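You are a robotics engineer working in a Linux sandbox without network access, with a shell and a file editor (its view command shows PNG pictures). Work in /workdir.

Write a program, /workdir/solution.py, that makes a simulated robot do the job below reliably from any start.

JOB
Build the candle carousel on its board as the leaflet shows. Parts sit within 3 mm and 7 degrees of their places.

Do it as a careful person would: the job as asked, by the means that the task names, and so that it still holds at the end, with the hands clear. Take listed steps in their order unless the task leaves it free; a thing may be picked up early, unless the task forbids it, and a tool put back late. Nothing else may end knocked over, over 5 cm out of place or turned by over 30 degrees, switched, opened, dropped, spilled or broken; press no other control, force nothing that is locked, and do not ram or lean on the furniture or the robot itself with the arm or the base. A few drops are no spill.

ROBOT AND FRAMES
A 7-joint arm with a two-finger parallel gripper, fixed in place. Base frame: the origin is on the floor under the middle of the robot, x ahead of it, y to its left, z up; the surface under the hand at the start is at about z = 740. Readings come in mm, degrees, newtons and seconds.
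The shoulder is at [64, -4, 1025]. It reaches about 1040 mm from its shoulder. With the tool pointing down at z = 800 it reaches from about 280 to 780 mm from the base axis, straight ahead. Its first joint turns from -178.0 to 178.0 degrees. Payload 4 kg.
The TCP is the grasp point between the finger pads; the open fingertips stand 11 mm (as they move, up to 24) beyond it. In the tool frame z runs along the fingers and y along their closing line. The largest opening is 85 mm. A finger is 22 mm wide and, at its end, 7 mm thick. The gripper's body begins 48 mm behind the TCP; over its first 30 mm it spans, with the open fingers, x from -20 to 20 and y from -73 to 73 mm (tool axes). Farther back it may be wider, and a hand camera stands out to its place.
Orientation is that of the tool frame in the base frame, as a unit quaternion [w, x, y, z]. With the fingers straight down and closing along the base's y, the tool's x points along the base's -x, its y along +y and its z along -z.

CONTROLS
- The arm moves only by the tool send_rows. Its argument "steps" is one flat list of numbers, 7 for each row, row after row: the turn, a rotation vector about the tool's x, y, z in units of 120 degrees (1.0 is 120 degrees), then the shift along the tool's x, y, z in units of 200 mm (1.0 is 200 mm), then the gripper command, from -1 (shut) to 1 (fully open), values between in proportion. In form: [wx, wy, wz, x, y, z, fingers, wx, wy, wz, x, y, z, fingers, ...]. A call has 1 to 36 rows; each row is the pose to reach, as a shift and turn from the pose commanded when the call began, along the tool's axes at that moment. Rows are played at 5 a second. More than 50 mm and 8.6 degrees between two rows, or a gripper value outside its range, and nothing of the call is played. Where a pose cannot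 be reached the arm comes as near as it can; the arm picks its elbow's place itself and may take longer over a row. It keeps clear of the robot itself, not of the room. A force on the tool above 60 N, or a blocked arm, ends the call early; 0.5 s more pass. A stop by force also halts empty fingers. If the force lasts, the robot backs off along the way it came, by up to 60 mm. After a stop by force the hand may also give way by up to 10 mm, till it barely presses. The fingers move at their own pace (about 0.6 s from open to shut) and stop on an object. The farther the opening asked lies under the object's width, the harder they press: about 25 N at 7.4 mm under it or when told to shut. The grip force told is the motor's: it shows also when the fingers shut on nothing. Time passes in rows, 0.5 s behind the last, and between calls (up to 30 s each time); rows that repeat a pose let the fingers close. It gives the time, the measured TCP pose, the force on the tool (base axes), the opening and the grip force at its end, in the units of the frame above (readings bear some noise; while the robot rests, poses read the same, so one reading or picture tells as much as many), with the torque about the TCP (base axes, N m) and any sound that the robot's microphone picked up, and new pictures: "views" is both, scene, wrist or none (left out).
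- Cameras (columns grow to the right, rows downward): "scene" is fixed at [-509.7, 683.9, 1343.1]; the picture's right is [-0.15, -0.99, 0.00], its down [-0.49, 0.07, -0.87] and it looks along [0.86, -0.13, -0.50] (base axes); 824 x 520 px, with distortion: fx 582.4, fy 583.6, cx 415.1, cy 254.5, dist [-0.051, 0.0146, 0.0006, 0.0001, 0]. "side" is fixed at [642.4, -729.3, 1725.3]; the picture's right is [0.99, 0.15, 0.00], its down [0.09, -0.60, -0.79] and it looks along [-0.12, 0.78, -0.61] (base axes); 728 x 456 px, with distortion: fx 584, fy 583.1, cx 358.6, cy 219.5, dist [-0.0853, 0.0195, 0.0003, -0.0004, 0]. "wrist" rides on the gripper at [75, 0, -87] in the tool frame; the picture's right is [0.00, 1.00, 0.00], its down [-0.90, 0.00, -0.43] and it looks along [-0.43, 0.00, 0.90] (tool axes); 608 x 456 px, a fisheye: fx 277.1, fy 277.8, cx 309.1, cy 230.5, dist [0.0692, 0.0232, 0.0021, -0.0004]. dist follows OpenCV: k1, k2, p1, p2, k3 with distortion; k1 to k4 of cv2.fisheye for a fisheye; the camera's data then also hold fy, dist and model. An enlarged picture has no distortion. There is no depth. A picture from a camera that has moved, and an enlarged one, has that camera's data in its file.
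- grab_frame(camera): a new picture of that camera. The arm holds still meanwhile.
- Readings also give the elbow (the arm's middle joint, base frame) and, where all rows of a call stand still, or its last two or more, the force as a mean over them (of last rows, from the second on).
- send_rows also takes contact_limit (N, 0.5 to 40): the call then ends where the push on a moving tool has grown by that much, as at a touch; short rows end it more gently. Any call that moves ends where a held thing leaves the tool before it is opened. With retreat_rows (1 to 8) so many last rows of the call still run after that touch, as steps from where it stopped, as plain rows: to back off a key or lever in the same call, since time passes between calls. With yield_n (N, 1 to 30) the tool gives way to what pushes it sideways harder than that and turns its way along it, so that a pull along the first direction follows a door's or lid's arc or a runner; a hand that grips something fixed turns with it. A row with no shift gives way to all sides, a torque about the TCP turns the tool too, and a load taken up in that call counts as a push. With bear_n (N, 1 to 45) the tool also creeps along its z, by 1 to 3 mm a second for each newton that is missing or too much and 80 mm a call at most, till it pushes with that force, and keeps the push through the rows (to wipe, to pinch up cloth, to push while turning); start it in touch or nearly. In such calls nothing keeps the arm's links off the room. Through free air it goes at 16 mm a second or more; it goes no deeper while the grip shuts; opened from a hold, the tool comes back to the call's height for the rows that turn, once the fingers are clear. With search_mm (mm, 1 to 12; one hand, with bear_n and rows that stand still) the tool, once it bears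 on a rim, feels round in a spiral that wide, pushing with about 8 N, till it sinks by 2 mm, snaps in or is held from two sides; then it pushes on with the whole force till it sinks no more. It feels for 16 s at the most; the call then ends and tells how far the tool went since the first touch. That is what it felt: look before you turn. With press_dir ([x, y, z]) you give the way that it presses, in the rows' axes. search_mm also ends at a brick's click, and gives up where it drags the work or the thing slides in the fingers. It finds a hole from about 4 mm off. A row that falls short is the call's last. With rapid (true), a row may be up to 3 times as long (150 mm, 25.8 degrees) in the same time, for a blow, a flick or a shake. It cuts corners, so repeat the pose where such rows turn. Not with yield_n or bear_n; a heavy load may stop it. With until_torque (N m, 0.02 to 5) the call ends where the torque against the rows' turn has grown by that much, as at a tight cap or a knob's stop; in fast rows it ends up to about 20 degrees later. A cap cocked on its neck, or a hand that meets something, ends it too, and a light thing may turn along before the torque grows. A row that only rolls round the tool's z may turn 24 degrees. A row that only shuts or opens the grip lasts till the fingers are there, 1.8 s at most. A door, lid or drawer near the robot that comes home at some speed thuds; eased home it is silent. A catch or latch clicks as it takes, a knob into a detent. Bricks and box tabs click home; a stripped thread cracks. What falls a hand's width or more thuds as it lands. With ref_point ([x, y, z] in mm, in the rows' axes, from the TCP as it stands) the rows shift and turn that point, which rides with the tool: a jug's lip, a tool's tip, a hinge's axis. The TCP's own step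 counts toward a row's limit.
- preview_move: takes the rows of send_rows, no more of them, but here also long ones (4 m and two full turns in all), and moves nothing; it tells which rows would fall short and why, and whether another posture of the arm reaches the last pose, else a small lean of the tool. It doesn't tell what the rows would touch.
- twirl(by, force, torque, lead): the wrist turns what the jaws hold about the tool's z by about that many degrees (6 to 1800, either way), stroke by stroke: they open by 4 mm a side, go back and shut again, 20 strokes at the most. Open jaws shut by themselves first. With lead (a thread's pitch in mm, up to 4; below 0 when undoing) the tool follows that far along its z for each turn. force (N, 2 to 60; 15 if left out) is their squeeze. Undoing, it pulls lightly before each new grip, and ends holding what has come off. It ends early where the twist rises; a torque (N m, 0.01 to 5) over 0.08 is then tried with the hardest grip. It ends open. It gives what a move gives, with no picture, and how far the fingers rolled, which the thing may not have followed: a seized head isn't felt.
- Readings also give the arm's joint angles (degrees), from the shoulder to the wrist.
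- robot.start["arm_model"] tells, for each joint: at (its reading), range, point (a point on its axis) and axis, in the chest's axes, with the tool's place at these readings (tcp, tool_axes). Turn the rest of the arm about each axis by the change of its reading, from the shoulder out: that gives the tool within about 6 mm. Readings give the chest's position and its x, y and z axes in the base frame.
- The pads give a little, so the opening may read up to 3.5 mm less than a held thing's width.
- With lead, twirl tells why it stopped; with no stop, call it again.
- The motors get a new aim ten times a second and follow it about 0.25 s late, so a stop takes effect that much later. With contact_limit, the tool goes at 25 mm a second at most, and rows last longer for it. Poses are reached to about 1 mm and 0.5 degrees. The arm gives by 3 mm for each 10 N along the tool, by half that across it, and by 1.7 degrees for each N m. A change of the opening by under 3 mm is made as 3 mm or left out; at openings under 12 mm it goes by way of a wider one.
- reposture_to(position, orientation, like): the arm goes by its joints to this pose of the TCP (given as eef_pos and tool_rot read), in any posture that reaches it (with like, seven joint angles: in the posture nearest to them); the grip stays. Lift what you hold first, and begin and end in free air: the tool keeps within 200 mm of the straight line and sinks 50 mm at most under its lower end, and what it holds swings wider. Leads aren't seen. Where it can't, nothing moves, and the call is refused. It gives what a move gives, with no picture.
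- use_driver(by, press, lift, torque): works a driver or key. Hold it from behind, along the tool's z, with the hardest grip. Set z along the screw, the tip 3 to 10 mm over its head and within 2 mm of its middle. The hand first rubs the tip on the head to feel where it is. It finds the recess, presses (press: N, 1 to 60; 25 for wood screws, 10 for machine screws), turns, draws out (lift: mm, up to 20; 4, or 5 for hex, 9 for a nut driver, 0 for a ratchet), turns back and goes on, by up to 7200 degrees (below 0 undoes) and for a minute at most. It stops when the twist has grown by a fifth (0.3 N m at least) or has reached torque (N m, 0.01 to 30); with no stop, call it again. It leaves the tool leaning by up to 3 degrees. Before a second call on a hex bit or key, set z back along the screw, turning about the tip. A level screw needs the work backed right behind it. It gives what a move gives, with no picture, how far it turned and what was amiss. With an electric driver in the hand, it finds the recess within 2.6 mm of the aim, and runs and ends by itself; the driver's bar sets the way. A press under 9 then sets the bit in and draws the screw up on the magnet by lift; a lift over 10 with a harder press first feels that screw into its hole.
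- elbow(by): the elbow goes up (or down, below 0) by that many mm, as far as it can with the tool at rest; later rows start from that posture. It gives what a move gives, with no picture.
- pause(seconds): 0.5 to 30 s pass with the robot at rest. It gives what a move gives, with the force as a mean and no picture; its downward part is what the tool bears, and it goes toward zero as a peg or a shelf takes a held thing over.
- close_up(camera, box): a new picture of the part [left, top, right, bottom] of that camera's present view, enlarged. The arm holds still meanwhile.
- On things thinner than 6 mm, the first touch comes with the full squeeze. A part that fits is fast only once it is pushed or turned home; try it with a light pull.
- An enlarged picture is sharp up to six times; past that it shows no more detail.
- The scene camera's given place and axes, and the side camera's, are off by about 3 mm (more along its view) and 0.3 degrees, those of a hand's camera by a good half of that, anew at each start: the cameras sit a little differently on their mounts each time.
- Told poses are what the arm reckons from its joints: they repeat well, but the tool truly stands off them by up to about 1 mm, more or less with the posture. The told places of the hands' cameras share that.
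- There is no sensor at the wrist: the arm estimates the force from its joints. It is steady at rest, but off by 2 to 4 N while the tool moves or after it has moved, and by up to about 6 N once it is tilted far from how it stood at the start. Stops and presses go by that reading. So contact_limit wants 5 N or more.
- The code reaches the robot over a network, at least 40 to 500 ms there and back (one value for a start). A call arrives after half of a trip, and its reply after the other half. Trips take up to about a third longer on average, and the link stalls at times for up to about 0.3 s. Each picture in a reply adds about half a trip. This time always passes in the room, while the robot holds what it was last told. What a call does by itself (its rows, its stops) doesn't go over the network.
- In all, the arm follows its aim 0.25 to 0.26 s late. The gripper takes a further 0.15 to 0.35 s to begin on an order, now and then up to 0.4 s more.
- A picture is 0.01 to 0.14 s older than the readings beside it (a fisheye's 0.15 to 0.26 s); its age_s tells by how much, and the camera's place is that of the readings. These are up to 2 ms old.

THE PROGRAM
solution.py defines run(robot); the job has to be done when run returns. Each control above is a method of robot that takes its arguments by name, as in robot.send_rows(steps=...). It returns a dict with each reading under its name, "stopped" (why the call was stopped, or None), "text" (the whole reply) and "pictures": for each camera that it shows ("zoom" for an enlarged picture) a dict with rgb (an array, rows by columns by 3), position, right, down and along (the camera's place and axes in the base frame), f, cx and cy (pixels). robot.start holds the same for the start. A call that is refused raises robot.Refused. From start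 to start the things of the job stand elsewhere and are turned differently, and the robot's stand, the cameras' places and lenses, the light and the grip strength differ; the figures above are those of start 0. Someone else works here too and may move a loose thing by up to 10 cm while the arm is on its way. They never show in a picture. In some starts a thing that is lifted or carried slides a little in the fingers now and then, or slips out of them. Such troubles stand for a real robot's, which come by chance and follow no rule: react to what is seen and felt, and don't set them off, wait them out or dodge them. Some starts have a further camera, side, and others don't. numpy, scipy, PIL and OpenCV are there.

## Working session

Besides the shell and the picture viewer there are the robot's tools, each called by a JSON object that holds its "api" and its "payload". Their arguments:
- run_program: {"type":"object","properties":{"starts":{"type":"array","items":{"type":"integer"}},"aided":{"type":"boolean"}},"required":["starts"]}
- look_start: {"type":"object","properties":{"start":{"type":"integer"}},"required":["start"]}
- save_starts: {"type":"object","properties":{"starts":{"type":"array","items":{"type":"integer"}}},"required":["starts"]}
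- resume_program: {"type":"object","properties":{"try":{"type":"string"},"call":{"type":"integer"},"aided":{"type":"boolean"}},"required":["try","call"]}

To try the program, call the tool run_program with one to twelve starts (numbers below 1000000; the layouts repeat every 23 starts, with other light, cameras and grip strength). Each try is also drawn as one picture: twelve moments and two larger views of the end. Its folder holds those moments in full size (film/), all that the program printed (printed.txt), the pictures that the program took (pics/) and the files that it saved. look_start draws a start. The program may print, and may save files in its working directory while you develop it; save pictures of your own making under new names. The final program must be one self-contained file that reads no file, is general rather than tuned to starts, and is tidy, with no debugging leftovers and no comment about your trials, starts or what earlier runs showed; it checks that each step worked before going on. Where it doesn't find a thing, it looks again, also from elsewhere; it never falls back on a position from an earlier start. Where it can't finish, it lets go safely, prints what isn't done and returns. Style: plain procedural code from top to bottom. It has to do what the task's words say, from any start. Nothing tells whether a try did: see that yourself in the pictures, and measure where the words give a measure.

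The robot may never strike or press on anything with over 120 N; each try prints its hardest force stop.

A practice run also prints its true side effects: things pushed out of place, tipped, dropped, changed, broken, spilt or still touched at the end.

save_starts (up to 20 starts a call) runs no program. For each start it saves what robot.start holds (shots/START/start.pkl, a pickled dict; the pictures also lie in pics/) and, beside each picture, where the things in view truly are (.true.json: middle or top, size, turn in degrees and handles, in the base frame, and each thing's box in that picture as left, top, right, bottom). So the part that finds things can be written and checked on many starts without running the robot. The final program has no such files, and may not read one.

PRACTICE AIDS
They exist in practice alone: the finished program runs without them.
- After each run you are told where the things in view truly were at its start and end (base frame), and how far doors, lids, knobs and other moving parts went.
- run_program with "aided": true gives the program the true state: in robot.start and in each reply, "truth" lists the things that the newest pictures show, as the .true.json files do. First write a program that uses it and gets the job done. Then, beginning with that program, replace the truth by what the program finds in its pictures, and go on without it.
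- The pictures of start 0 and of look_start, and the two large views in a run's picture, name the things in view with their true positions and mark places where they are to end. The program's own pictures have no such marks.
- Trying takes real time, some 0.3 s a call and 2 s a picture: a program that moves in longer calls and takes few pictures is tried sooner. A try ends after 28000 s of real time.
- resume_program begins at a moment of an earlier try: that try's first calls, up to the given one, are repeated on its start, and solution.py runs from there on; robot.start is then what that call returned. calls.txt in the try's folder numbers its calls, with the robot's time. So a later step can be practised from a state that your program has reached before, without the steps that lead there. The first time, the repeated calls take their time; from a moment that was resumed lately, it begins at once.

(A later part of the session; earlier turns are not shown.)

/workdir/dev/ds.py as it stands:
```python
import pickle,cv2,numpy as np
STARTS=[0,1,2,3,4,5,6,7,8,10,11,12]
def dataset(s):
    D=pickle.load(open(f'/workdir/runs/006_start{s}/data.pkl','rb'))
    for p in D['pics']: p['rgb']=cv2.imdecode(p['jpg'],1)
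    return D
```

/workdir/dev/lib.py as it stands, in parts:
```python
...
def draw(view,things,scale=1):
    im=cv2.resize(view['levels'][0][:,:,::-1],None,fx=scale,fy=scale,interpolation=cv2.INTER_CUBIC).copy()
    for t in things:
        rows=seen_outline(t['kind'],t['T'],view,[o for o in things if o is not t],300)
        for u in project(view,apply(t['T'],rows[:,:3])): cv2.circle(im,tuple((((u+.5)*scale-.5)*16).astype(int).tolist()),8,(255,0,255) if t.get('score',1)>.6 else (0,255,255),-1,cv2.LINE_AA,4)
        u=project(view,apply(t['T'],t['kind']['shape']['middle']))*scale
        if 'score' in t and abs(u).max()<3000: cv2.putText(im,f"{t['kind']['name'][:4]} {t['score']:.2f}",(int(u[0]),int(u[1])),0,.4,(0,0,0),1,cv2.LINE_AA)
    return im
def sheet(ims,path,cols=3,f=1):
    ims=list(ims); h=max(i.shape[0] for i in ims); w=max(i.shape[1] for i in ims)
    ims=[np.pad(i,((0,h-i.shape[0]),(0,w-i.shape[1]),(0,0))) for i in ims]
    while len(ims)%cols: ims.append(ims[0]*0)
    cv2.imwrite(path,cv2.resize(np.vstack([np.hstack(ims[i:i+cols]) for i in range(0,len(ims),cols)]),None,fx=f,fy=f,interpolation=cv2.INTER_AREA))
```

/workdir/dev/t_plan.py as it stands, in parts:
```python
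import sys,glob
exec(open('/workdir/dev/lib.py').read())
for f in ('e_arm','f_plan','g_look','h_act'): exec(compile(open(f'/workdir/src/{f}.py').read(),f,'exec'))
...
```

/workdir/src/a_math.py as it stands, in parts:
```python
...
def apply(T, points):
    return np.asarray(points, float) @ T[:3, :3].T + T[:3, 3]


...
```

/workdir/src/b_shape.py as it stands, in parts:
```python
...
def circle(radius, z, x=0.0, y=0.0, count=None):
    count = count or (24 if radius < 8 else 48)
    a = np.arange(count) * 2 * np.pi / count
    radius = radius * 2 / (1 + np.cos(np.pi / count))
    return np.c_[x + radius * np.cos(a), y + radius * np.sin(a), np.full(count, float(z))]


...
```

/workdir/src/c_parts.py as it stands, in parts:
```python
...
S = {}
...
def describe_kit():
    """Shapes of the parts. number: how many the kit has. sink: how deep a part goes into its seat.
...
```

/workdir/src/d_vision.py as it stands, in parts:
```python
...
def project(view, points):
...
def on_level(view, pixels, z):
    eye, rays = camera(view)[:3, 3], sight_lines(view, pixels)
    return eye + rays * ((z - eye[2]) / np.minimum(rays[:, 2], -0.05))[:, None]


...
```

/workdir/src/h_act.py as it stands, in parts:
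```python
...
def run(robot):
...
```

```bash
cd /workdir; grep -v "^reading\|aim error\|   try\|kept" runs/008_start7/log.txt | cut -c1-220 | head -70
```

```text
base [454.94 328.78 769.87] -45.02 0.92 [ 0.67 -0.26  1.23] [-0.02  0.1   0.03]
travel [405.11 385.42 938.71] [655.15  51.44 984.37] 938.71 [  8.96  42.43   0.    55.65   8.08  81.85 -90.1 ]
travel [655.15  51.44 984.37] [527.91 178.76 984.42] 984.37 [  25.52   30.23    0.     77.77    8.01   74.3  -107.85]
travel [527.91 178.76 984.42] [400.67 306.08 984.46] 984.42 [  46.14   26.49    0.     84.01    6.7    74.34 -128.23]
travel [400.67 306.08 984.46] [252.89 425.61 984.5 ] 984.46 [  69.55   27.97    0.     81.56    6.36   75.66 -131.4 ]
travel [252.89 425.61 984.5 ] [109.02 538.59 984.55] 984.5 [  88.26   37.98    0.     63.97    6.32   83.06 -129.3 ]
travel [109.02 538.59 984.55] [244.56 648.96 977.37] 977.37 [  79.79   45.03    0.     53.97   13.54   69.45 -124.46]
travel [244.56 648.96 977.37] [343.44 558.14 964.9 ] 964.9 [  73.14   41.43    0.     64.89   22.64   68.12 -121.68]
travel [343.44 558.14 964.9 ] [471.8  475.97 956.85] 956.85 [  60.85   46.53    0.     57.44   25.42   76.25 -107.45]
travel [471.8  475.97 956.85] [599.04 348.65 956.81] 956.81 [ 43.7   43.01   0.    64.41  25.46  66.01 -93.26]
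travel [599.04 348.65 956.81] [726.28 221.33 956.77] 956.77 [ 26.76  47.64   0.    55.21  21.95  63.56 -74.69]
travel [726.28 221.33 956.77] [711.06 317.61 964.8 ] 956.77 [ 30.39  47.71   0.    52.55  12.09  60.77 -75.58]
found hub False [(array([-189., -101.,    8.]), np.float64(0.9))]
found post False [(array([236., 115.,  61.]), np.float64(0.96)), (array([171., 115.,  62.]), np.float64(0.94))]
found tealight False [(array([-274.,  -64.,   -9.]), np.float64(0.92)), (array([-131.,  -30.,   -9.]), np.float64(0.92)), (array([-354.,  -83.,   -9.]), np.float64(0.91)), (array([ -89., -178.,  -14.]), np.float64(0.87))
found tree False [(array([358., 131.,  17.]), np.float64(0.96)), (array([148., -25.,  17.]), np.float64(0.95)), (array([315., 237., -20.]), np.float64(0.93))]
found turntable False [(array([353., -88.,   7.]), np.float64(0.87))]
found beam False [(array([186., -75., -13.]), np.float64(0.97))]
found spindle False [(array([138.,  51.,  -2.]), np.float64(0.86))]
found vane False [(array([-216.,   83.,   -2.]), np.float64(0.98)), (array([-354.,   83.,   -1.]), np.float64(0.98)), (array([-170.,   83.,   -1.]), np.float64(0.98)), (array([-308.,   83.,   -1.]), np.float64(0.98)), (a
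=== seat tealight  go 1 t 52.4 cpu 34.97
travel [711.06 317.61 964.8 ] [179.87 476.05 858.72] 858.72 [ 70.39  37.64   0.    90.29 -10.3   55.54 -64.3 ]
travel [179.87 476.05 858.72] [182.59 422.96 843.69] 843.69 [ 85.58  31.02   0.   110.5   28.24  38.32 -26.71]
inspect tealight [-273.48  -64.91   -8.11] tilt 0.11 score 0.91 0.93 moved 2.13
plan tealight 1.09 (0.98, 0.0, 0.1) spare 10.0 tilts 0.11 0.01 tcp in part [-0.    0.   32.42]
travel [182.59 422.96 843.69] [215.76 476.22 831.24] 831.24 [71.7  39.26  0.   92.54 -0.1  48.12 -1.02]
last look tealight there 0.94 share 0.91 moved 0.25
held tealight score 0.87 tip moved [-5.45 -0.57  5.11] [ 0.14 -4.07 -0.08]
travel [215.77 477.48 815.87] [528.6 329.9 822.7] 840.87 [35.3  45.41  0.   81.42  0.67 49.13 -5.82]
held tealight score 0.89 tip moved [-0.45  0.89 -0.26] [ 0.1  -0.65 -0.04]
carrier base share 0.74 moved [ 0.12 -0.34  0.01] [-0. -0. -0.]
insert tealight go 0 height 1.59 force [-0.6, -1.3, 1.7] side [ 0.09 -0.15]
seated tealight score 0.93 off 1.58 [ 0.45 -0.66 -0.4 ] tilt 6.17 yaw -0.46
travel [524.92 328.65 847.94] [488.06 313.83 868.15] 847.94 [51.85 43.31  0.   83.86 31.6  62.6  12.44]
seated tealight score 0.8 off 4.69 [1.37 2.32 4.48] tilt 9.35 yaw -0.51
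travel [488.06 313.83 868.15] [504.26 292.78 867.54] 867.54 [ 18.32  46.37   0.    77.41 -28.22  69.53  -6.71]
seated tealight score 0.72 off 4.94 [1.24 2.49 4.75] tilt 9.41 yaw -0.54
TROUBLE the tealight does not sit right
=== seat tealight  go 2 t 133.4 cpu 37.08
travel [504.26 292.78 867.54] [484.25 310.96 869.82] 867.54 [ 29.11  38.27   0.    87.16 -14.74  54.5  -21.29]
travel [484.25 310.96 869.82] [483.53 295.84 865.28] 865.28 [43.23 36.11  0.   93.34 19.14 48.25  5.28]
inspect tealight [50.79 51.08  6.05] tilt 8.87 score 0.74 0.75 moved 1.32
plan tealight 2.22 (0.71, 0.4, 1.11) spare 10.0 tilts 8.87 0.01 tcp in part [-0.    0.   30.92]
travel [483.53 295.84 865.28] [521.72 319.92 843.02] 843.02 [32.35 40.46  0.   88.08 -5.9  43.74 16.47]
last look tealight there 0.86 share 0.89 moved 2.99
held tealight score 0.89 tip moved [-2.71  0.17  1.96] [ 0.   -1.59 -0.  ]
travel [523.77 326.01 826.22] [237.37 488.52 809.97] 834.97 [69.82 42.29  0.   91.21 -0.22 44.91  5.31]
held tealight score 0.9 tip moved [-0.1  -0.56 -0.17] [-0.01 -0.06  0.09]
laid tealight -0.5
=== seat tealight  go 3 t 173.9 cpu 42.05
travel [237.69 486.11 829.46] [315.24 371.23 857.76] 829.46 [59.37 36.41  0.   93.2   6.9  58.5  -2.99]
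travel [315.24 371.23 857.76] [338.89 377.5  862.79] 857.76 [ 40.91  44.89   0.    80.73 -19.91  74.19 -12.9 ]
inspect tealight [-131.6   -30.83   -7.68] tilt 0.29 score 0.91 0.93 moved 2.44
plan tealight 1.2 (0.98, 0.11, 0.1) spare 10.0 tilts 0.29 0.01 tcp in part [-0.    0.   32.42]
travel [338.89 377.5  862.79] [340.44 399.98 831.64] 831.64 [ 54.65  38.05   0.    95.02  -0.37  47.02 -55.99]
last look tealight there 0.92 share 0.91 moved 0.52
held tealight score 0.87 tip moved [-3.36  0.69  3.58] [ 0.24 -3.03 -0.  ]
travel [339.78 399.9  816.1 ] [526.34 330.12 821.12] 841.1 [35.45 45.95  0.   80.53  0.67 50.53 -5.89]
held tealight score 0.88 tip moved [-0.68 -0.03 -0.07] [-0.05 -0.31 -0.01]
carrier base share 0.76 moved [-0.01 -0.43 -0.01] [-0. -0. -0.]
insert tealight go 0 height 2.52 force [0.1, -1.7, 0.6] side [-0.03 -0.23]
held tealight score 0.87 tip moved [ 0.86 -0.01 -0.05] [0.6  4.24 0.  ]
carrier base share 0.77 moved [ 0.07 -0.37  0.05] [ 0. -0.  0.]
insert tealight go 1 height 3.02 force [-0.3, -2.9, -0.3] side [-0.14 -0.55]
search tealight height -2.1 side [-3.6   0.69]
seated tealight score 0.94 off 4.77 [-2.98 -2.99 -3.05] tilt 4.45 yaw -0.66
travel [524.37 332.63 842.79] [504.26 292.78 867.54] 842.79 [ 18.32  46.37   0.    77.41 -28.22  69.53  -6.71]
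seated tealight score 0.79 off 3.18 [-2.44  0.32  1.64] tilt 2.25 yaw -0.99
travel [504.26 292.78 867.54] [509.1  315.71 874.15] 867.54 [49.21 45.31  0.   77.32 28.37 66.63 38.03]
seated tealight score 0.73 off 2.97 [-2.65  0.6   1.76] tilt 2.24 yaw -0.42
```

```bash
cd /workdir; cat > dev/show.py <<'E'
# usage: show.py run idx... -> v/s.png
import sys,glob
exec(open('/workdir/dev/lib.py').read())
np.set_printoptions(suppress=True,precision=2,linewidth=250)
def kit():
    import os
    describe_kit(); return S['kinds']
K=kit()
def load(run,i):
    D=pickle.load(open(glob.glob(f'/workdir/runs/{run}/keep/{int(i):03d}_*')[0],'rb'))
    S['mount'],S['grey']=D['mount'],D['grey']
    vs=[]
    for v in D['views']:
        v=dict(v,levels=[cv2.imdecode(v['jpg'],1)],maps={})
        for _ in range(3): v['levels'].append(cv2.pyrDown(v['levels'][-1]))
        vs.append(v)
    D['views']=vs; D['things']=[dict(t,kind=K[t['name']],seat=None) for t in D['things']]
    return D
if __name__=='__main__' and sys.argv[0].endswith('show.py'):
    ims=[]; run=sys.argv[1]; f=1; cols=3
    for a in sys.argv[2:]:
        if a.startswith('f='): f=float(a[2:]); continue
        if a.startswith('c='): cols=int(a[2:]); continue
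        if '_start' in a: run=a; continue
        raw=a.endswith('r'); D=load(run,a.rstrip('r'))
        for v in D['views']:
            im=draw(v,[] if raw else [t for t in D['things'] if t['name']!='racks'])
            cv2.putText(im,f"{run[4:]} {a} {D['tag']}",(4,14),0,.5,(0,255,255),1,cv2.LINE_AA); ims.append(im)
    sheet(ims,'/workdir/v/s.png',min(cols,len(ims)),f)
E
ls runs/008_start7/keep | head -30 | tr '\n' ' '
```

```text
001_base.pkl 002_survey.pkl 003_inspect.pkl 004_last.pkl 005_held.pkl 006_held.pkl 007_carrier.pkl 008_seated.pkl 009_seated.pkl 010_seated.pkl 011_inspect.pkl 012_last.pkl 013_held.pkl 014_held.pkl 015_inspect.pkl 016_last.pkl 017_held.pkl 018_held.pkl 019_carrier.pkl 020_held.pkl 021_carrier.pkl 022_seated.pkl 023_seated.pkl 024_seated.pkl 025_inspect.pkl 026_last.pkl 027_held.pkl 028_held.pkl 029_inspect.pkl 030_last.pkl 
```

```bash
cd /workdir; python dev/show.py 008_start7 3 4 5 7 8 9 10 8r
```

```text
(no output)
```

View /workdir/v/s.png

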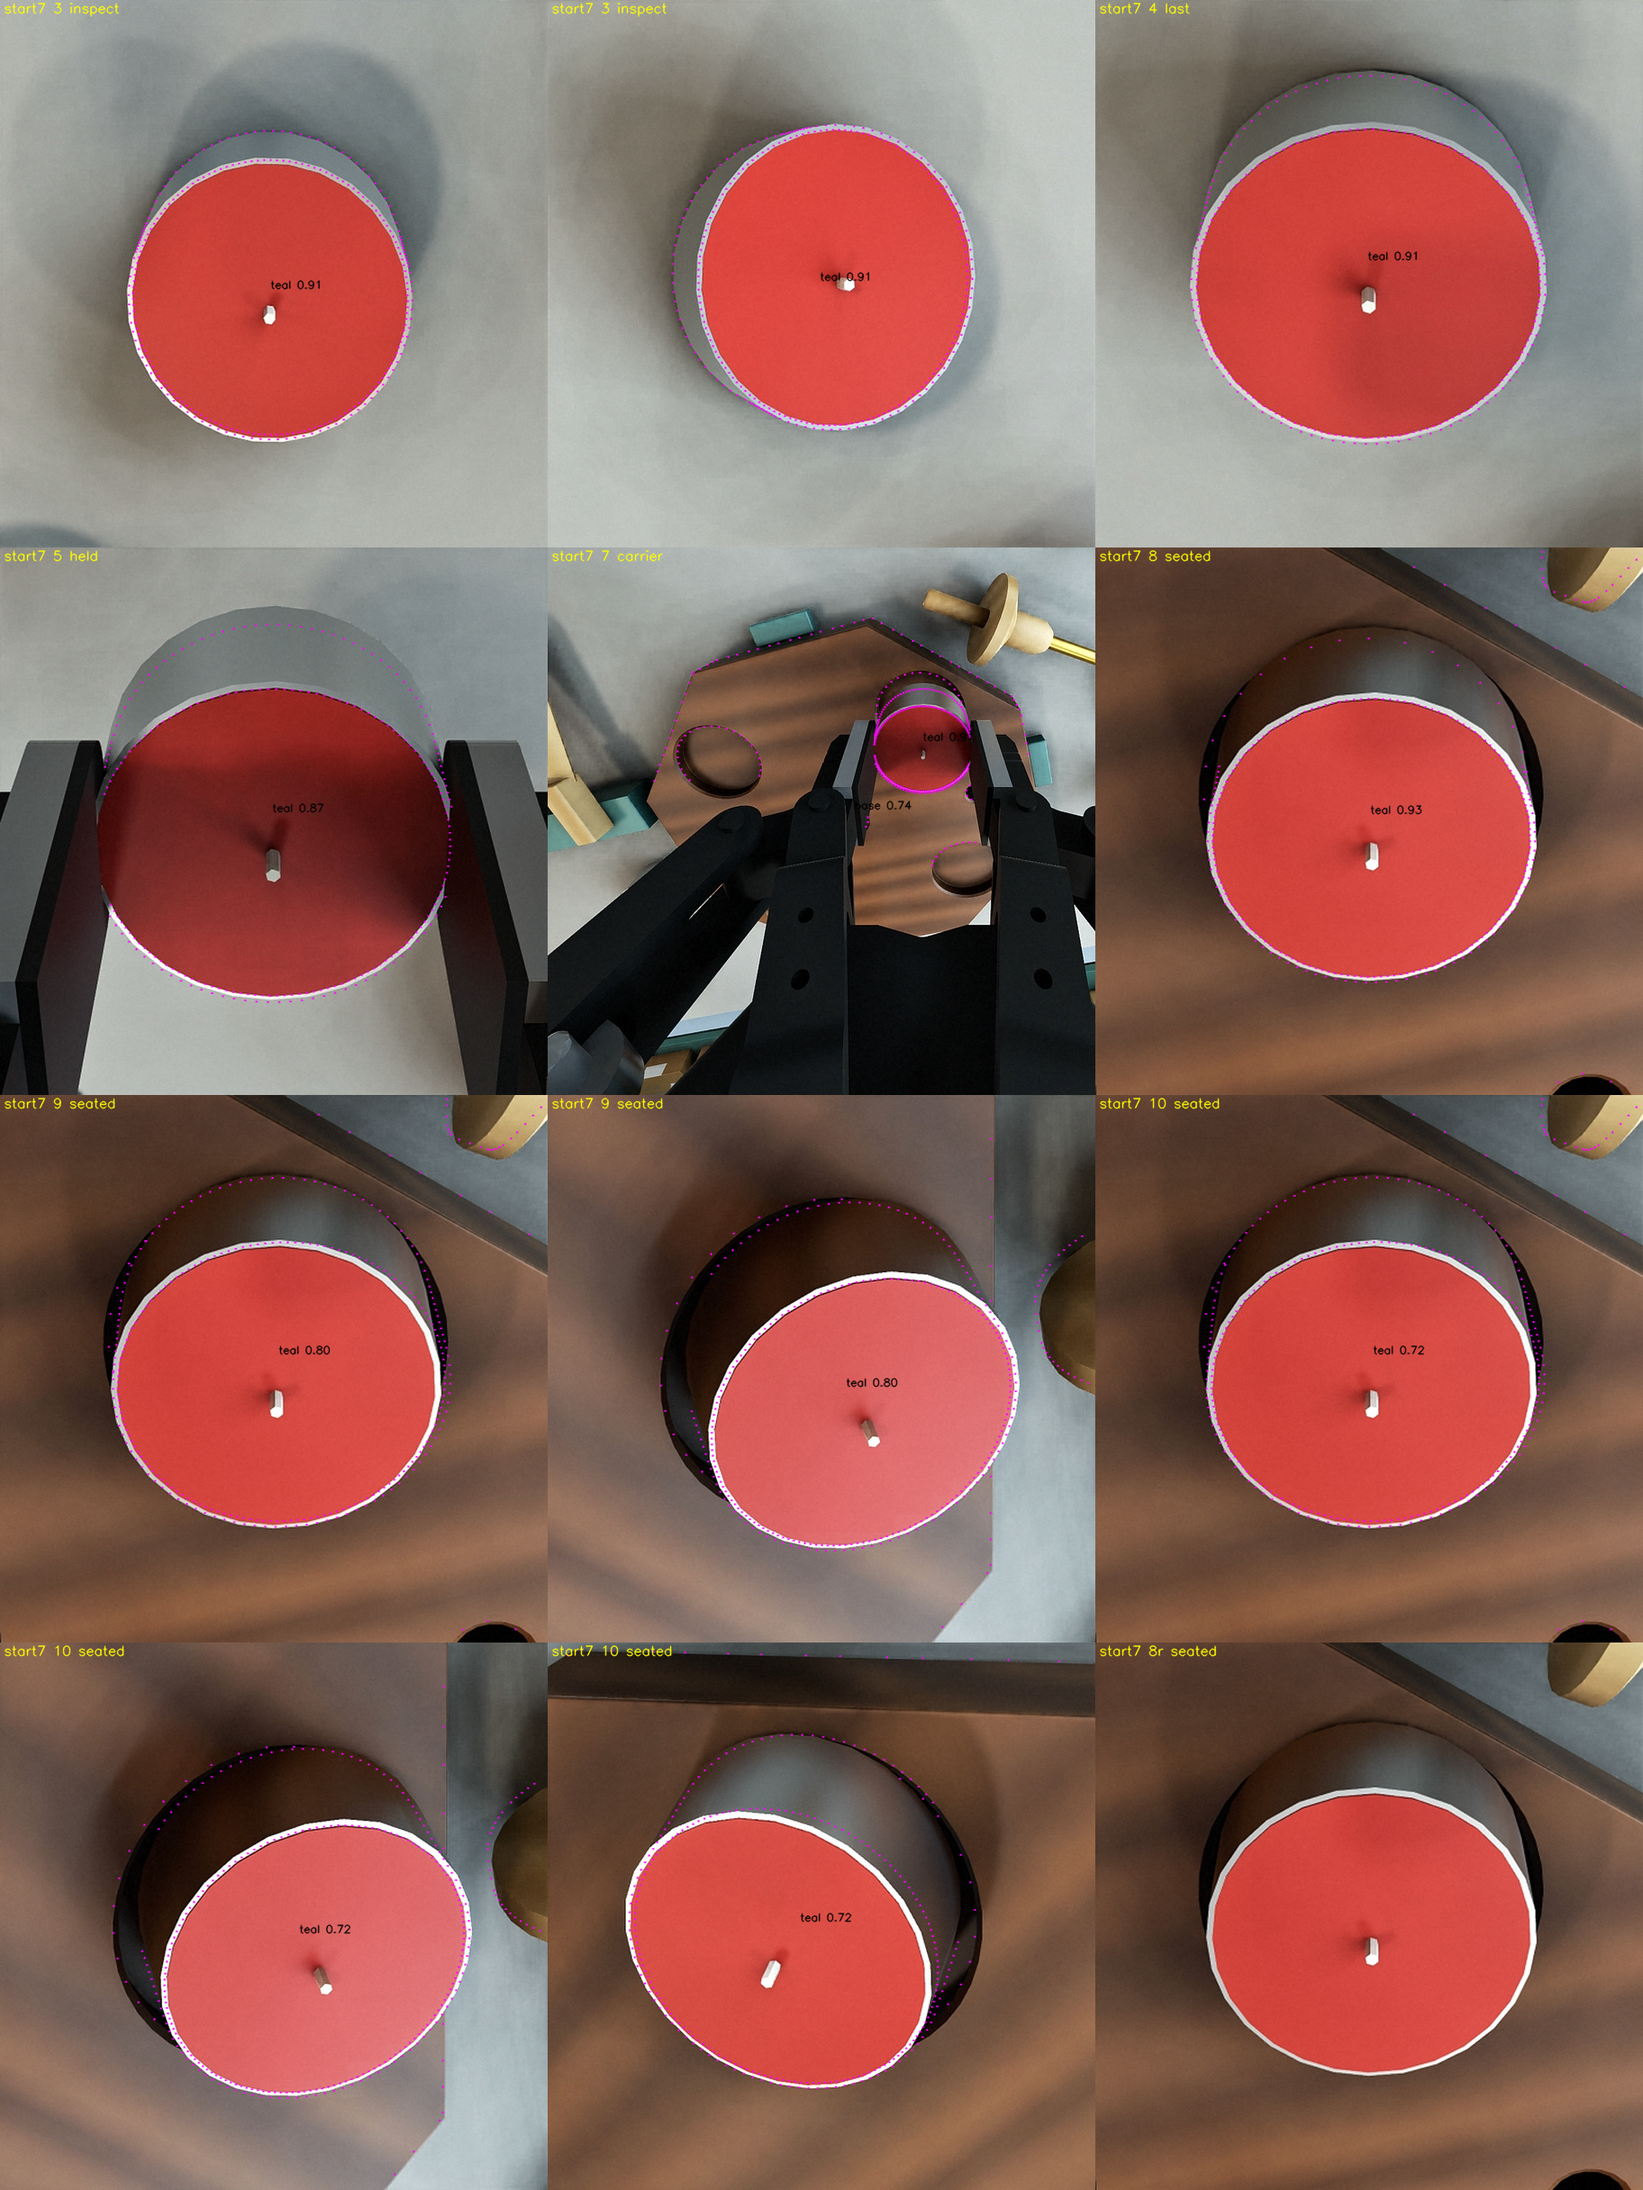

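```bash
cd /workdir; cat > dev/m_tea.py <<'E'
exec(open('/workdir/dev/show.py').read())
from scipy.optimize import least_squares
def ring(v,c,z,r0,r1,f):
    """for 72 azimuths the radius (on level z) of the strongest change of f"""
    out=[]
    for a in np.radians(np.arange(0,360,3)):
        r=np.linspace(r0,r1,120); X=np.c_[c[0]+r*np.cos(a),c[1]+r*np.sin(a),np.full(len(r),z)]
        P=project(v,X).astype(np.float32); rgb=cv2.remap(v['levels'][0],P[None,:,0],P[None,:,1],1)[0].astype(float)
        g=np.gradient(ndimage.gaussian_filter1d(f(rgb),2)); k=g.argmax(); out.append((*P[k],g[k]))
    return np.array(out)
for run in ('008_start7','008_start0','008_start2','008_start5'):
    fs=sorted(glob.glob(f'runs/{run}/keep/*_last.pkl'))[:5]
    for f in fs:
        i=int(f.split('/')[-1][:3]); A=load(run,i-1); L=load(run,i); t=L['things'][-1]
        if t['name']!='tealight' or t['T'][2,2]<.999 or A['tag']!='inspect': continue
        vs=A['views']+L['views']; c=apply(t['T'],[0,0,15.6]); zb=L['base'][2,3]-18
        pts=[ring(v,c,c[2],16,20,lambda p:-(p[:,0]-p[:,1:].mean(1))/(p.mean(1)+10)) for v in vs]
        def res(x): return np.concatenate([np.linalg.norm(on_level(v,p[:,:2],x[2])[:,:2]-x[:2],axis=1)-x[3] for v,p in zip(vs,pts)])
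        r=least_squares(res,[*c,18],loss='soft_l1',f_scale=.1); x=r.x
        # outer rim (bright to dark), bottom
        po=[ring(v,x,x[2],x[3]+.3,x[3]+1.6,lambda p:-p.mean(1)) for v in vs]
        ro=np.concatenate([np.linalg.norm(on_level(v,p[:,:2],x[2]+.1)[:,:2]-x[:2],axis=1)[p[:,2]>.5] for v,p in zip(vs,po)])
        print(run,i,'wax z over board',round(x[2]-zb,2),'r',round(x[3],2),'rms',np.std(r.fun).round(2),'outer',np.percentile(ro,[10,50,90]),'base z',L['base'][2,3].round(2))
E
python dev/m_tea.py; grep -h "^reading" runs/008_start7/log.txt | awk '{print}' | sed -n '28,48p' | cut -c1-230
```

```text
008_start7 4 wax z over board 18.47 r 18.15 rms 0.22 outer [18.53 18.83 19.13] base z 769.87
008_start7 16 wax z over board 18.69 r 18.18 rms 0.16 outer [18.58 18.86 19.08] base z 769.87
008_start7 30 wax z over board 17.85 r 18.24 rms 0.08 outer [18.74 18.91 19.08] base z 769.87
008_start0 4 wax z over board 18.34 r 18.19 rms 0.13 outer [18.7  18.91 19.1 ] base z 770.02
008_start0 10 wax z over board 18.37 r 18.2 rms 0.11 outer [18.7  18.89 19.12] base z 770.02
008_start0 16 wax z over board 18.46 r 18.2 rms 0.07 outer [18.73 18.93 19.05] base z 770.02
008_start2 4 wax z over board 18.39 r 18.16 rms 0.07 outer [18.74 18.88 19.01] base z 770.13
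008_start2 14 wax z over board 29.77 r 18.24 rms 0.09 outer [18.81 18.97 19.13] base z 770.13
008_start2 18 wax z over board 18.26 r 18.18 rms 0.12 outer [18.69 18.9  19.08] base z 770.13
008_start2 36 wax z over board 29.83 r 18.23 rms 0.05 outer [18.84 18.96 19.08] base z 770.13
008_start5 4 wax z over board 17.31 r 18.25 rms 0.05 outer [18.78 19.   19.12] base z 770.98
008_start5 14 wax z over board 29.41 r 18.16 rms 0.22 outer [18.54 18.85 19.17] base z 770.98
008_start5 18 wax z over board 17.64 r 18.01 rms 0.15 outer [18.48 18.71 18.94] base z 770.98
008_start5 28 wax z over board 17.5 r 18.25 rms 0.18 outer [18.71 18.95 19.22] base z 770.98
008_start5 34 wax z over board 17.58 r 18.24 rms 0.11 outer [18.71 18.96 19.17] base z 770.98
reading 106.9 [216.  476.8 786.3] [0.6, -1.9, 1.3] 35.6 42.7 [67.5, 44.0, -6.9, 94.2, 7.3, 42.1, -7.7] None []
reading 109.3 [216.6 477.2 816.3] [0.8, -2.6, -1.8] 35.6 42.9 [67.1, 41.1, -7.5, 92.9, 6.9, 46.2, -7.3] None []
reading 114.1 [528.8 329.  822.7] [-2.0, -2.8, -1.1] 35.6 43.0 [36.9, 45.2, 2.7, 81.8, -1.5, 48.8, -4.2] None []
reading 115.9 [528.3 330.4 812.2] [0.2, -1.9, 0.6] 35.6 42.8 [36.4, 46.0, 2.2, 82.6, -2.0, 46.9, -3.7] None []
reading 117.1 [528.1 330.7 811.7] [-0.1, -2.9, -1.0] 35.6 42.7 [37.2, 45.9, 2.7, 82.9, -1.5, 46.4, -4.4] None []
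reading 118.3 [528.1 330.7 811.7] [-0.1, -2.9, -1.2] 35.6 42.9 [37.1, 45.9, 2.7, 82.9, -1.5, 46.4, -4.4] None []
reading 120.9 [528.3 330.3 803.1] [-0.6, -1.3, 1.7] 35.6 43.4 [37.1, 46.7, 2.7, 83.3, -1.5, 45.3, -4.4] stopped in row 9: the force on the tool changed by as much as was asked; the commanded pose now lies on the row's line, as far
reading 122.5 [528.3 330.3 803.1] [-0.4, -1.1, 1.3] 48.4 0.0 [37.0, 46.7, 2.7, 83.3, -1.5, 45.3, -4.4] None []
reading 124.7 [525.4 328.5 847.9] [1.3, -2.3, -2.9] 48.4 0.0 [37.1, 42.6, 2.7, 82.0, -1.2, 50.8, -4.5] None []
reading 128.5 [488.1 314.5 868.4] [-1.9, -2.6, 0.7] 48.4 0.1 [54.6, 43.5, 4.7, 83.6, 28.2, 61.7, 14.8] None []
reading 133.4 [504.5 293.2 867.5] [0.2, -0.6, -2.0] 48.4 0.0 [17.2, 46.3, -2.0, 77.6, -26.8, 68.6, -7.7] None []
reading 136.2 [484.4 311.  869.9] [-0.2, -2.5, -1.5] 48.4 0.0 [31.5, 38.3, 4.1, 87.2, -18.0, 55.2, -18.9] None []
reading 140.2 [483.7 296.3 865.4] [-1.5, -3.5, -0.2] 48.4 0.1 [46.7, 36.3, 5.3, 93.1, 15.1, 47.9, 8.3] None []
reading 147.5 [522.1 319.9 843.7] [-0.8, -3.5, 0.6] 48.4 0.1 [30.1, 40.8, -3.7, 87.5, -2.3, 44.1, 13.6] None []
reading 149.1 [519.7 322.3 839.7] [0.0, -1.5, 0.5] 48.4 0.1 [33.6, 40.8, -1.3, 88.1, -0.2, 43.3, 10.5] None []
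reading 150.3 [519.  323.1 840.8] [0.9, -1.2, 0.2] 48.4 0.2 [34.4, 40.8, -0.8, 87.8, 0.3, 43.9, 9.7] None []
reading 151.6 [519.3 321.9 840.9] [1.6, -0.6, -0.7] 48.4 0.2 [33.7, 40.8, -1.2, 87.6, 0.0, 44.2, 10.3] None []
reading 154.6 [523.4 326.2 795.8] [-0.8, -2.2, 2.2] 48.4 0.0 [33.9, 45.5, -1.2, 88.2, 0.1, 39.0, 10.1] None []
reading 156.3 [523.5 326.1 796.1] [-1.2, -1.8, 2.1] 36.4 42.9 [34.0, 45.4, -1.0, 88.2, 0.1, 39.0, 9.8] None []
reading 158.7 [524.  326.2 826.4] [-0.3, -1.0, -3.6] 36.1 42.9 [33.9, 42.7, -1.2, 86.9, 0.1, 42.9, 9.8] None []
reading 163.3 [238.1 489.7 809.6] [-0.4, -0.4, 1.7] 36.1 42.7 [65.9, 42.9, -6.4, 90.6, 5.9, 45.4, 0.0] None []
```

```bash
cd /workdir; grep -v "^reading\|aim error\|   try\|kept\|^travel\|^found\|^TROUBLE no place" runs/008_start0/log.txt | cut -c1-200 | tail -42; grep "aim error" runs/008_start0/log.txt | cut -c14-60 | sed -n '1,200p' | awk 'NR%4==0' | paste - - - 
```

```text
last look tealight there 0.94 share 0.9 moved 0.56
held tealight score 0.89 tip moved [-1.26 -0.74  1.33] [ 0.23 -1.33  0.05]
held tealight score 0.87 tip moved [-0.1   0.18  0.12] [ 0.03 -0.08  0.04]
carrier base share 0.77 moved [ 0.61 -0.12 -0.05] [-0.   -0.   -0.01]
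insert tealight go 0 height 0.72 force [1.0, 0.8, -0.2] side [-0.09  0.15]
seated tealight score 0.93 off 1.86 [0.23 0.73 1.67] tilt 0.49 yaw 0.14
=== seat tealight  go 1 t 212.2 cpu 37.99
inspect tealight [-394.63 -172.86  -14.32] tilt 22.06 score 0.91 0.93 moved 10.57
plan tealight 1.35 (0.98, 0.24, 0.12) spare 10.0 tilts 22.06 0.01 tcp in part [-0.    0.   32.42]
last look tealight there 0.98 share 0.9 moved 0.63
held tealight score 0.87 tip moved [-0.91 -0.8   0.96] [-0.45  0.65  0.06]
held tealight score 0.87 tip moved [ 0.07 -0.01  0.25] [-0.01  0.04  0.01]
carrier base share 0.89 moved [ 0.37  0.04 -0.07] [-0.   -0.   -0.02]
insert tealight go 0 height 4.36 force [1.3, 0.7, -0.6] side [-0.14 -0.6 ]
held tealight score 0.86 tip moved [-0.48 -0.1   0.17] [ 0.02 -0.88  0.  ]
carrier base share 0.88 moved [ 0.38  0.18 -0.11] [-0.   -0.   -0.01]
insert tealight go 1 height 0.89 force [0.3, 0.4, -0.5] side [-0.71 -0.91]
seated tealight score 0.93 off 1.7 [0.14 0.17 1.69] tilt 0.55 yaw 0.43
=== seat turntable  go 1 t 264.4 cpu 39.2
inspect turntable [ 311.12 -118.81    7.77] tilt 19.52 score 0.84 0.97 moved 1.24
plan turntable 0.54 (0.36, 0.06, 0.13) spare 10.0 tilts 4.52 15.0 tcp in part [-4.53 -1.21 54.5 ]
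last look turntable there 0.59 share 0.94 moved 0.76
held turntable score 0.91 tip moved [-0.87  0.28  0.71] [-0.91 -0.23  0.57]
held turntable score 0.52 tip moved [ 0.56 -0.45 -0.14] [ 0.27  0.08 -0.06]
carrier base share 0.85 moved [0.55 0.47 0.18] [-0.   -0.   -0.03]
insert turntable go 0 height 2.55 force [-0.3, -0.5, 0.4] side [0.68 0.09]
held turntable score 0.59 tip moved [ 0.03 -0.57 -0.15] [ 0.42  0.05 -0.08]
carrier base share 0.75 moved [ 0.29 -0.13  0.09] [-0.    0.   -0.02]
insert turntable go 1 height 2.77 force [0.0, -0.8, -0.6] side [ 0.45 -0.04]
search turntable height 0.39 side [0.71 2.98]
seated turntable score 0.88 off 3.68 [-0.09  1.41  3.35] tilt 0.26 yaw -0.69
seated turntable score 0.8 off 3.6 [-0.37  1.23  3.34] tilt 0.2 yaw -1.68
seated turntable score 0.84 off 3.52 [-0.14  1.05  3.33] tilt 0.23 yaw -0.95
TROUBLE the turntable does not sit right
=== seat turntable  go 2 t 348.5 cpu 43.76
inspect turntable [-0.79  0.81 14.03] tilt 0.09 score 0.74 0.97 moved 0.32
plan turntable 0.3 (0.26, 0.02, 0.01) spare 10.0 tilts 0.09 0.01 tcp in part [-0.    0.   50.42]
last look turntable there 0.75 share 0.95 moved 0.31
held turntable score 0.7 tip moved [ 0.09 -0.3   0.7 ] [-0.77  0.44 -0.15]
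held turntable score 0.67 tip moved [-0.04  0.45  0.08] [-0.13  0.05  0.  ]
carrier base share 0.31 moved [-0.89  0.54 -0.03] [0.   0.   0.01]
TROUBLE the base is not as it was
[ 0.8 -0.  -0. ] 0.11 16 {}	[ 0.5 -0.3  0.4] 0.1 11 {'views': 'wrist'}	[1.  0.2 0.7] 0.22 9 {'views': 'wrist'}
[ 0.6 -0.3 -0.4] 0.13 9 {'views': 'wrist'}	[-0.  -0.1  0.1] 0.11 2 {}	[ 0.4 -0.5 -0.4] 0.23 16 {}
[ 0.3 -0.2  5. ] 0.33 12 {'contact_limit': 8.0}	[0.2 0.3 0.1] 0.17 13 {'views': 'wrist'}	[ 0.1 -0.1  0.2] 0.2 3 {}
[ 0.2  0.8 -0.4] 0.38 20 {}	[-0.4  0.1  4.6] 0.2 12 {'contact_limit': 8.0}	[0.7 0.4 0.2] 0.27 2 {'views': 'wrist'}
[0.5 1.3 0. ] 0.16 3 {}	[0.6 1.2 0.2] 0.28 9 {}	[ 0.   0.1 -0.1] 0.48 3 {}
[ 0.3 -0.7 -0.6] 0.44 15 {'views': 'wrist'}	[ 0.3 -0.7 -0.2] 0.45 3 {}	[ 0.  -0.6 -0.3] 0.19 9 {}
[ 0.8 -0.   0. ] 0.22 3 {}	[ 0.2  1.4 -0.1] 0.32 3 {}	[-0.   0.6  0.3] 0.0 8 {}
[0.1 0.7 0.9] 0.35 3 {}	[0.1 0.2 1.2] 0.22 3 {}	[ 0.   0.7 -0.4] 0.46 3 {}
[-0.4 -1.4 -0.1] 0.16 8 {}	[-0.5 -0.9  6.7] 0.49 16 {'contact_limit': 8.0}	[ 1.5  3.6 -4. ] 0.85 12 {}
[ 2.1  4.8 -3.5] 0.85 12 {}	[ 2.3  4.9 -4.1] 0.76 12 {'contact_limit': 10}	[ 2.1  5.  -4.1] 0.68 6 {}
```

```bash
cd /workdir; grep -h "stopped in row" runs/008_start7/log.txt | head -1 | cut -c100-600; grep -h -B3 "^search" runs/008_start0/log.txt | cut -c1-700; cat > dev/m_rec.py <<'E'
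exec(open('/workdir/dev/show.py').read())
ims=[]
for run in ('008_start7','008_start0'):
    D=load(run,1); B=D['things'][0]['T']
    for v,(x,y,h) in zip([D['views'][k] for k in (1,3,1,3)],[(50,50,26),(-50,50,26),(0,0,13),(66,0,13)]):
        g=np.linspace(-h,h,416); gx,gy=np.meshgrid(g,-g); X=apply(B,np.c_[gx.ravel()+x,gy.ravel()+y,0*gx.ravel()])
        P=project(v,X).astype(np.float32).reshape(416,416,2); im=cv2.remap(v['levels'][0],P[...,0],P[...,1],cv2.INTER_CUBIC)[:,:,::-1]
        im=np.uint8(255*(im/255)**.6).copy()
        for r in ((19,20,21,22) if h>20 else (5,6,7,8,9,10)):
            for a in range(0,360,45): cv2.circle(im,(int(207.5+r*208/h*np.cos(np.radians(a))+.5),int(207.5+r*208/h*np.sin(np.radians(a))+.5)),1,(255,255,0),-1)
        ims.append(im)
sheet(ims,'v/s.png',4)
E
python dev/m_rec.py
```

```text
4.4] stopped in row 9: the force on the tool changed by as much as was asked; the commanded pose now lies on the row's line, as far along as the tool got ["stopped in row 9: the force on the tool changed by as much as was asked; the commanded pose now lies on the row's line, as far along as the tool got"]
insert turntable go 1 height 2.77 force [0.0, -0.8, -0.6] side [ 0.45 -0.04]
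reading 335.8 [424.  442.  812.4] [-6.0, -10.7, 8.0] 20.8 25.2 [51.6, 60.9, -0.2, 51.5, 2.5, 83.6, 8.3] None ['the tool went since the first touch: [1.0, 4.1, -2.3]']
   aim error [ 0.9  3.9 -2.5] 1.16 3 {'bear_n': 12, 'search_mm': 4, 'press_dir': [0.25843725385928645, 0.001363394652774158, 0.9660270839747149]}
search turntable height 0.39 side [0.71 2.98]
```

View /workdir/v/s.png

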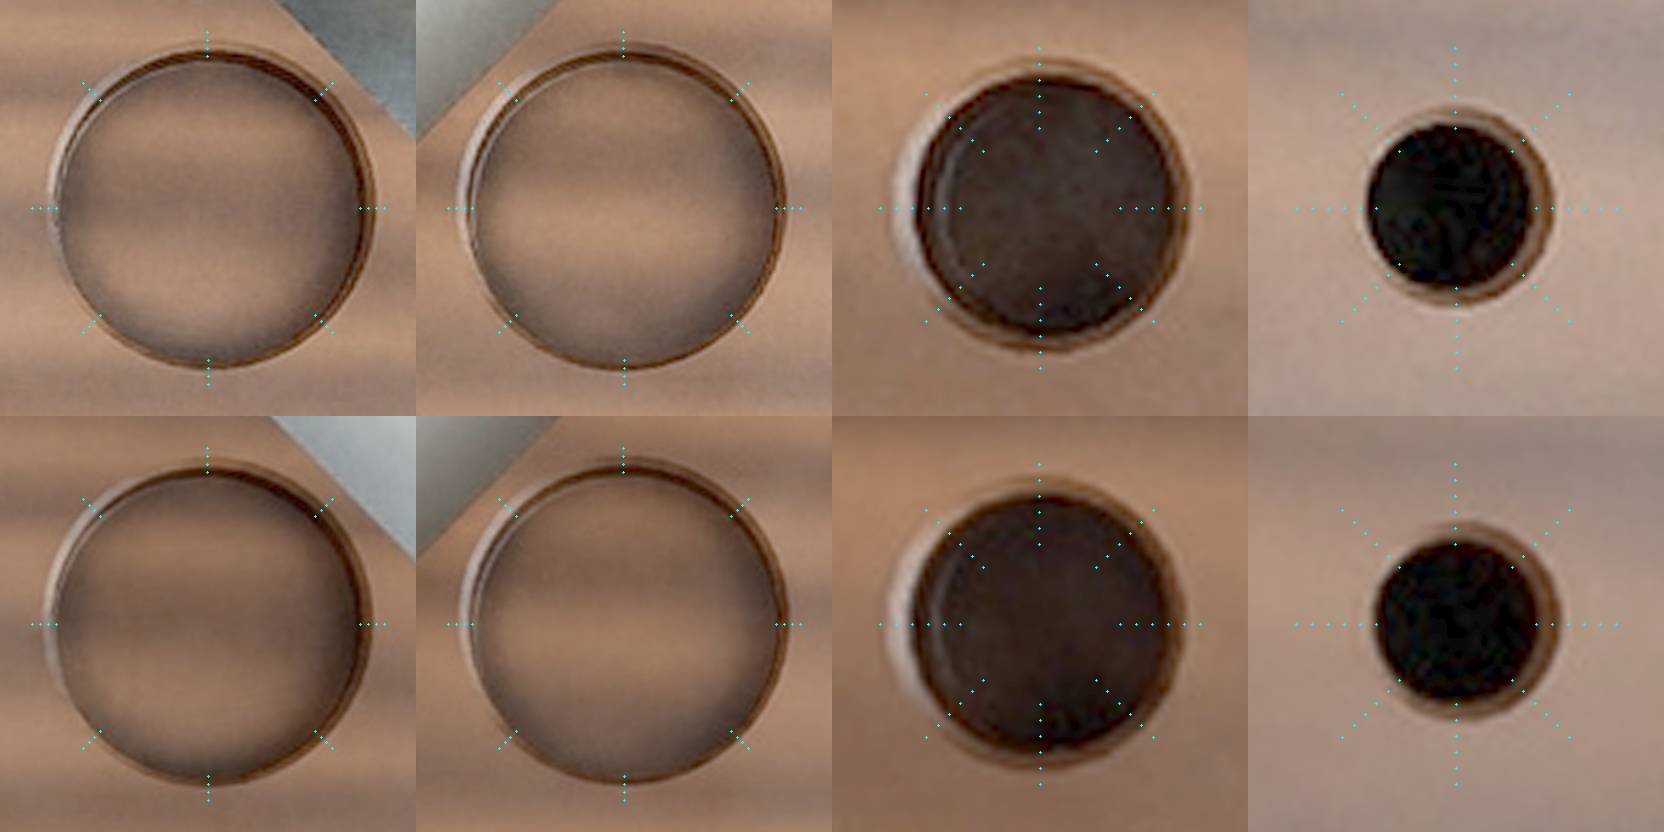

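```bash
cd /workdir; ls runs/008_start0/keep | tail -22 | tr '\n' ' '; python dev/show.py 008_start0 29 30 31 32 33 36 f=0.7 c=4
```

```text
022_last.pkl 023_held.pkl 024_held.pkl 025_carrier.pkl 026_held.pkl 027_carrier.pkl 028_seated.pkl 029_inspect.pkl 030_last.pkl 031_held.pkl 032_held.pkl 033_carrier.pkl 034_held.pkl 035_carrier.pkl 036_seated.pkl 037_seated.pkl 038_seated.pkl 039_inspect.pkl 040_last.pkl 041_held.pkl 042_held.pkl 043_carrier.pkl 
```

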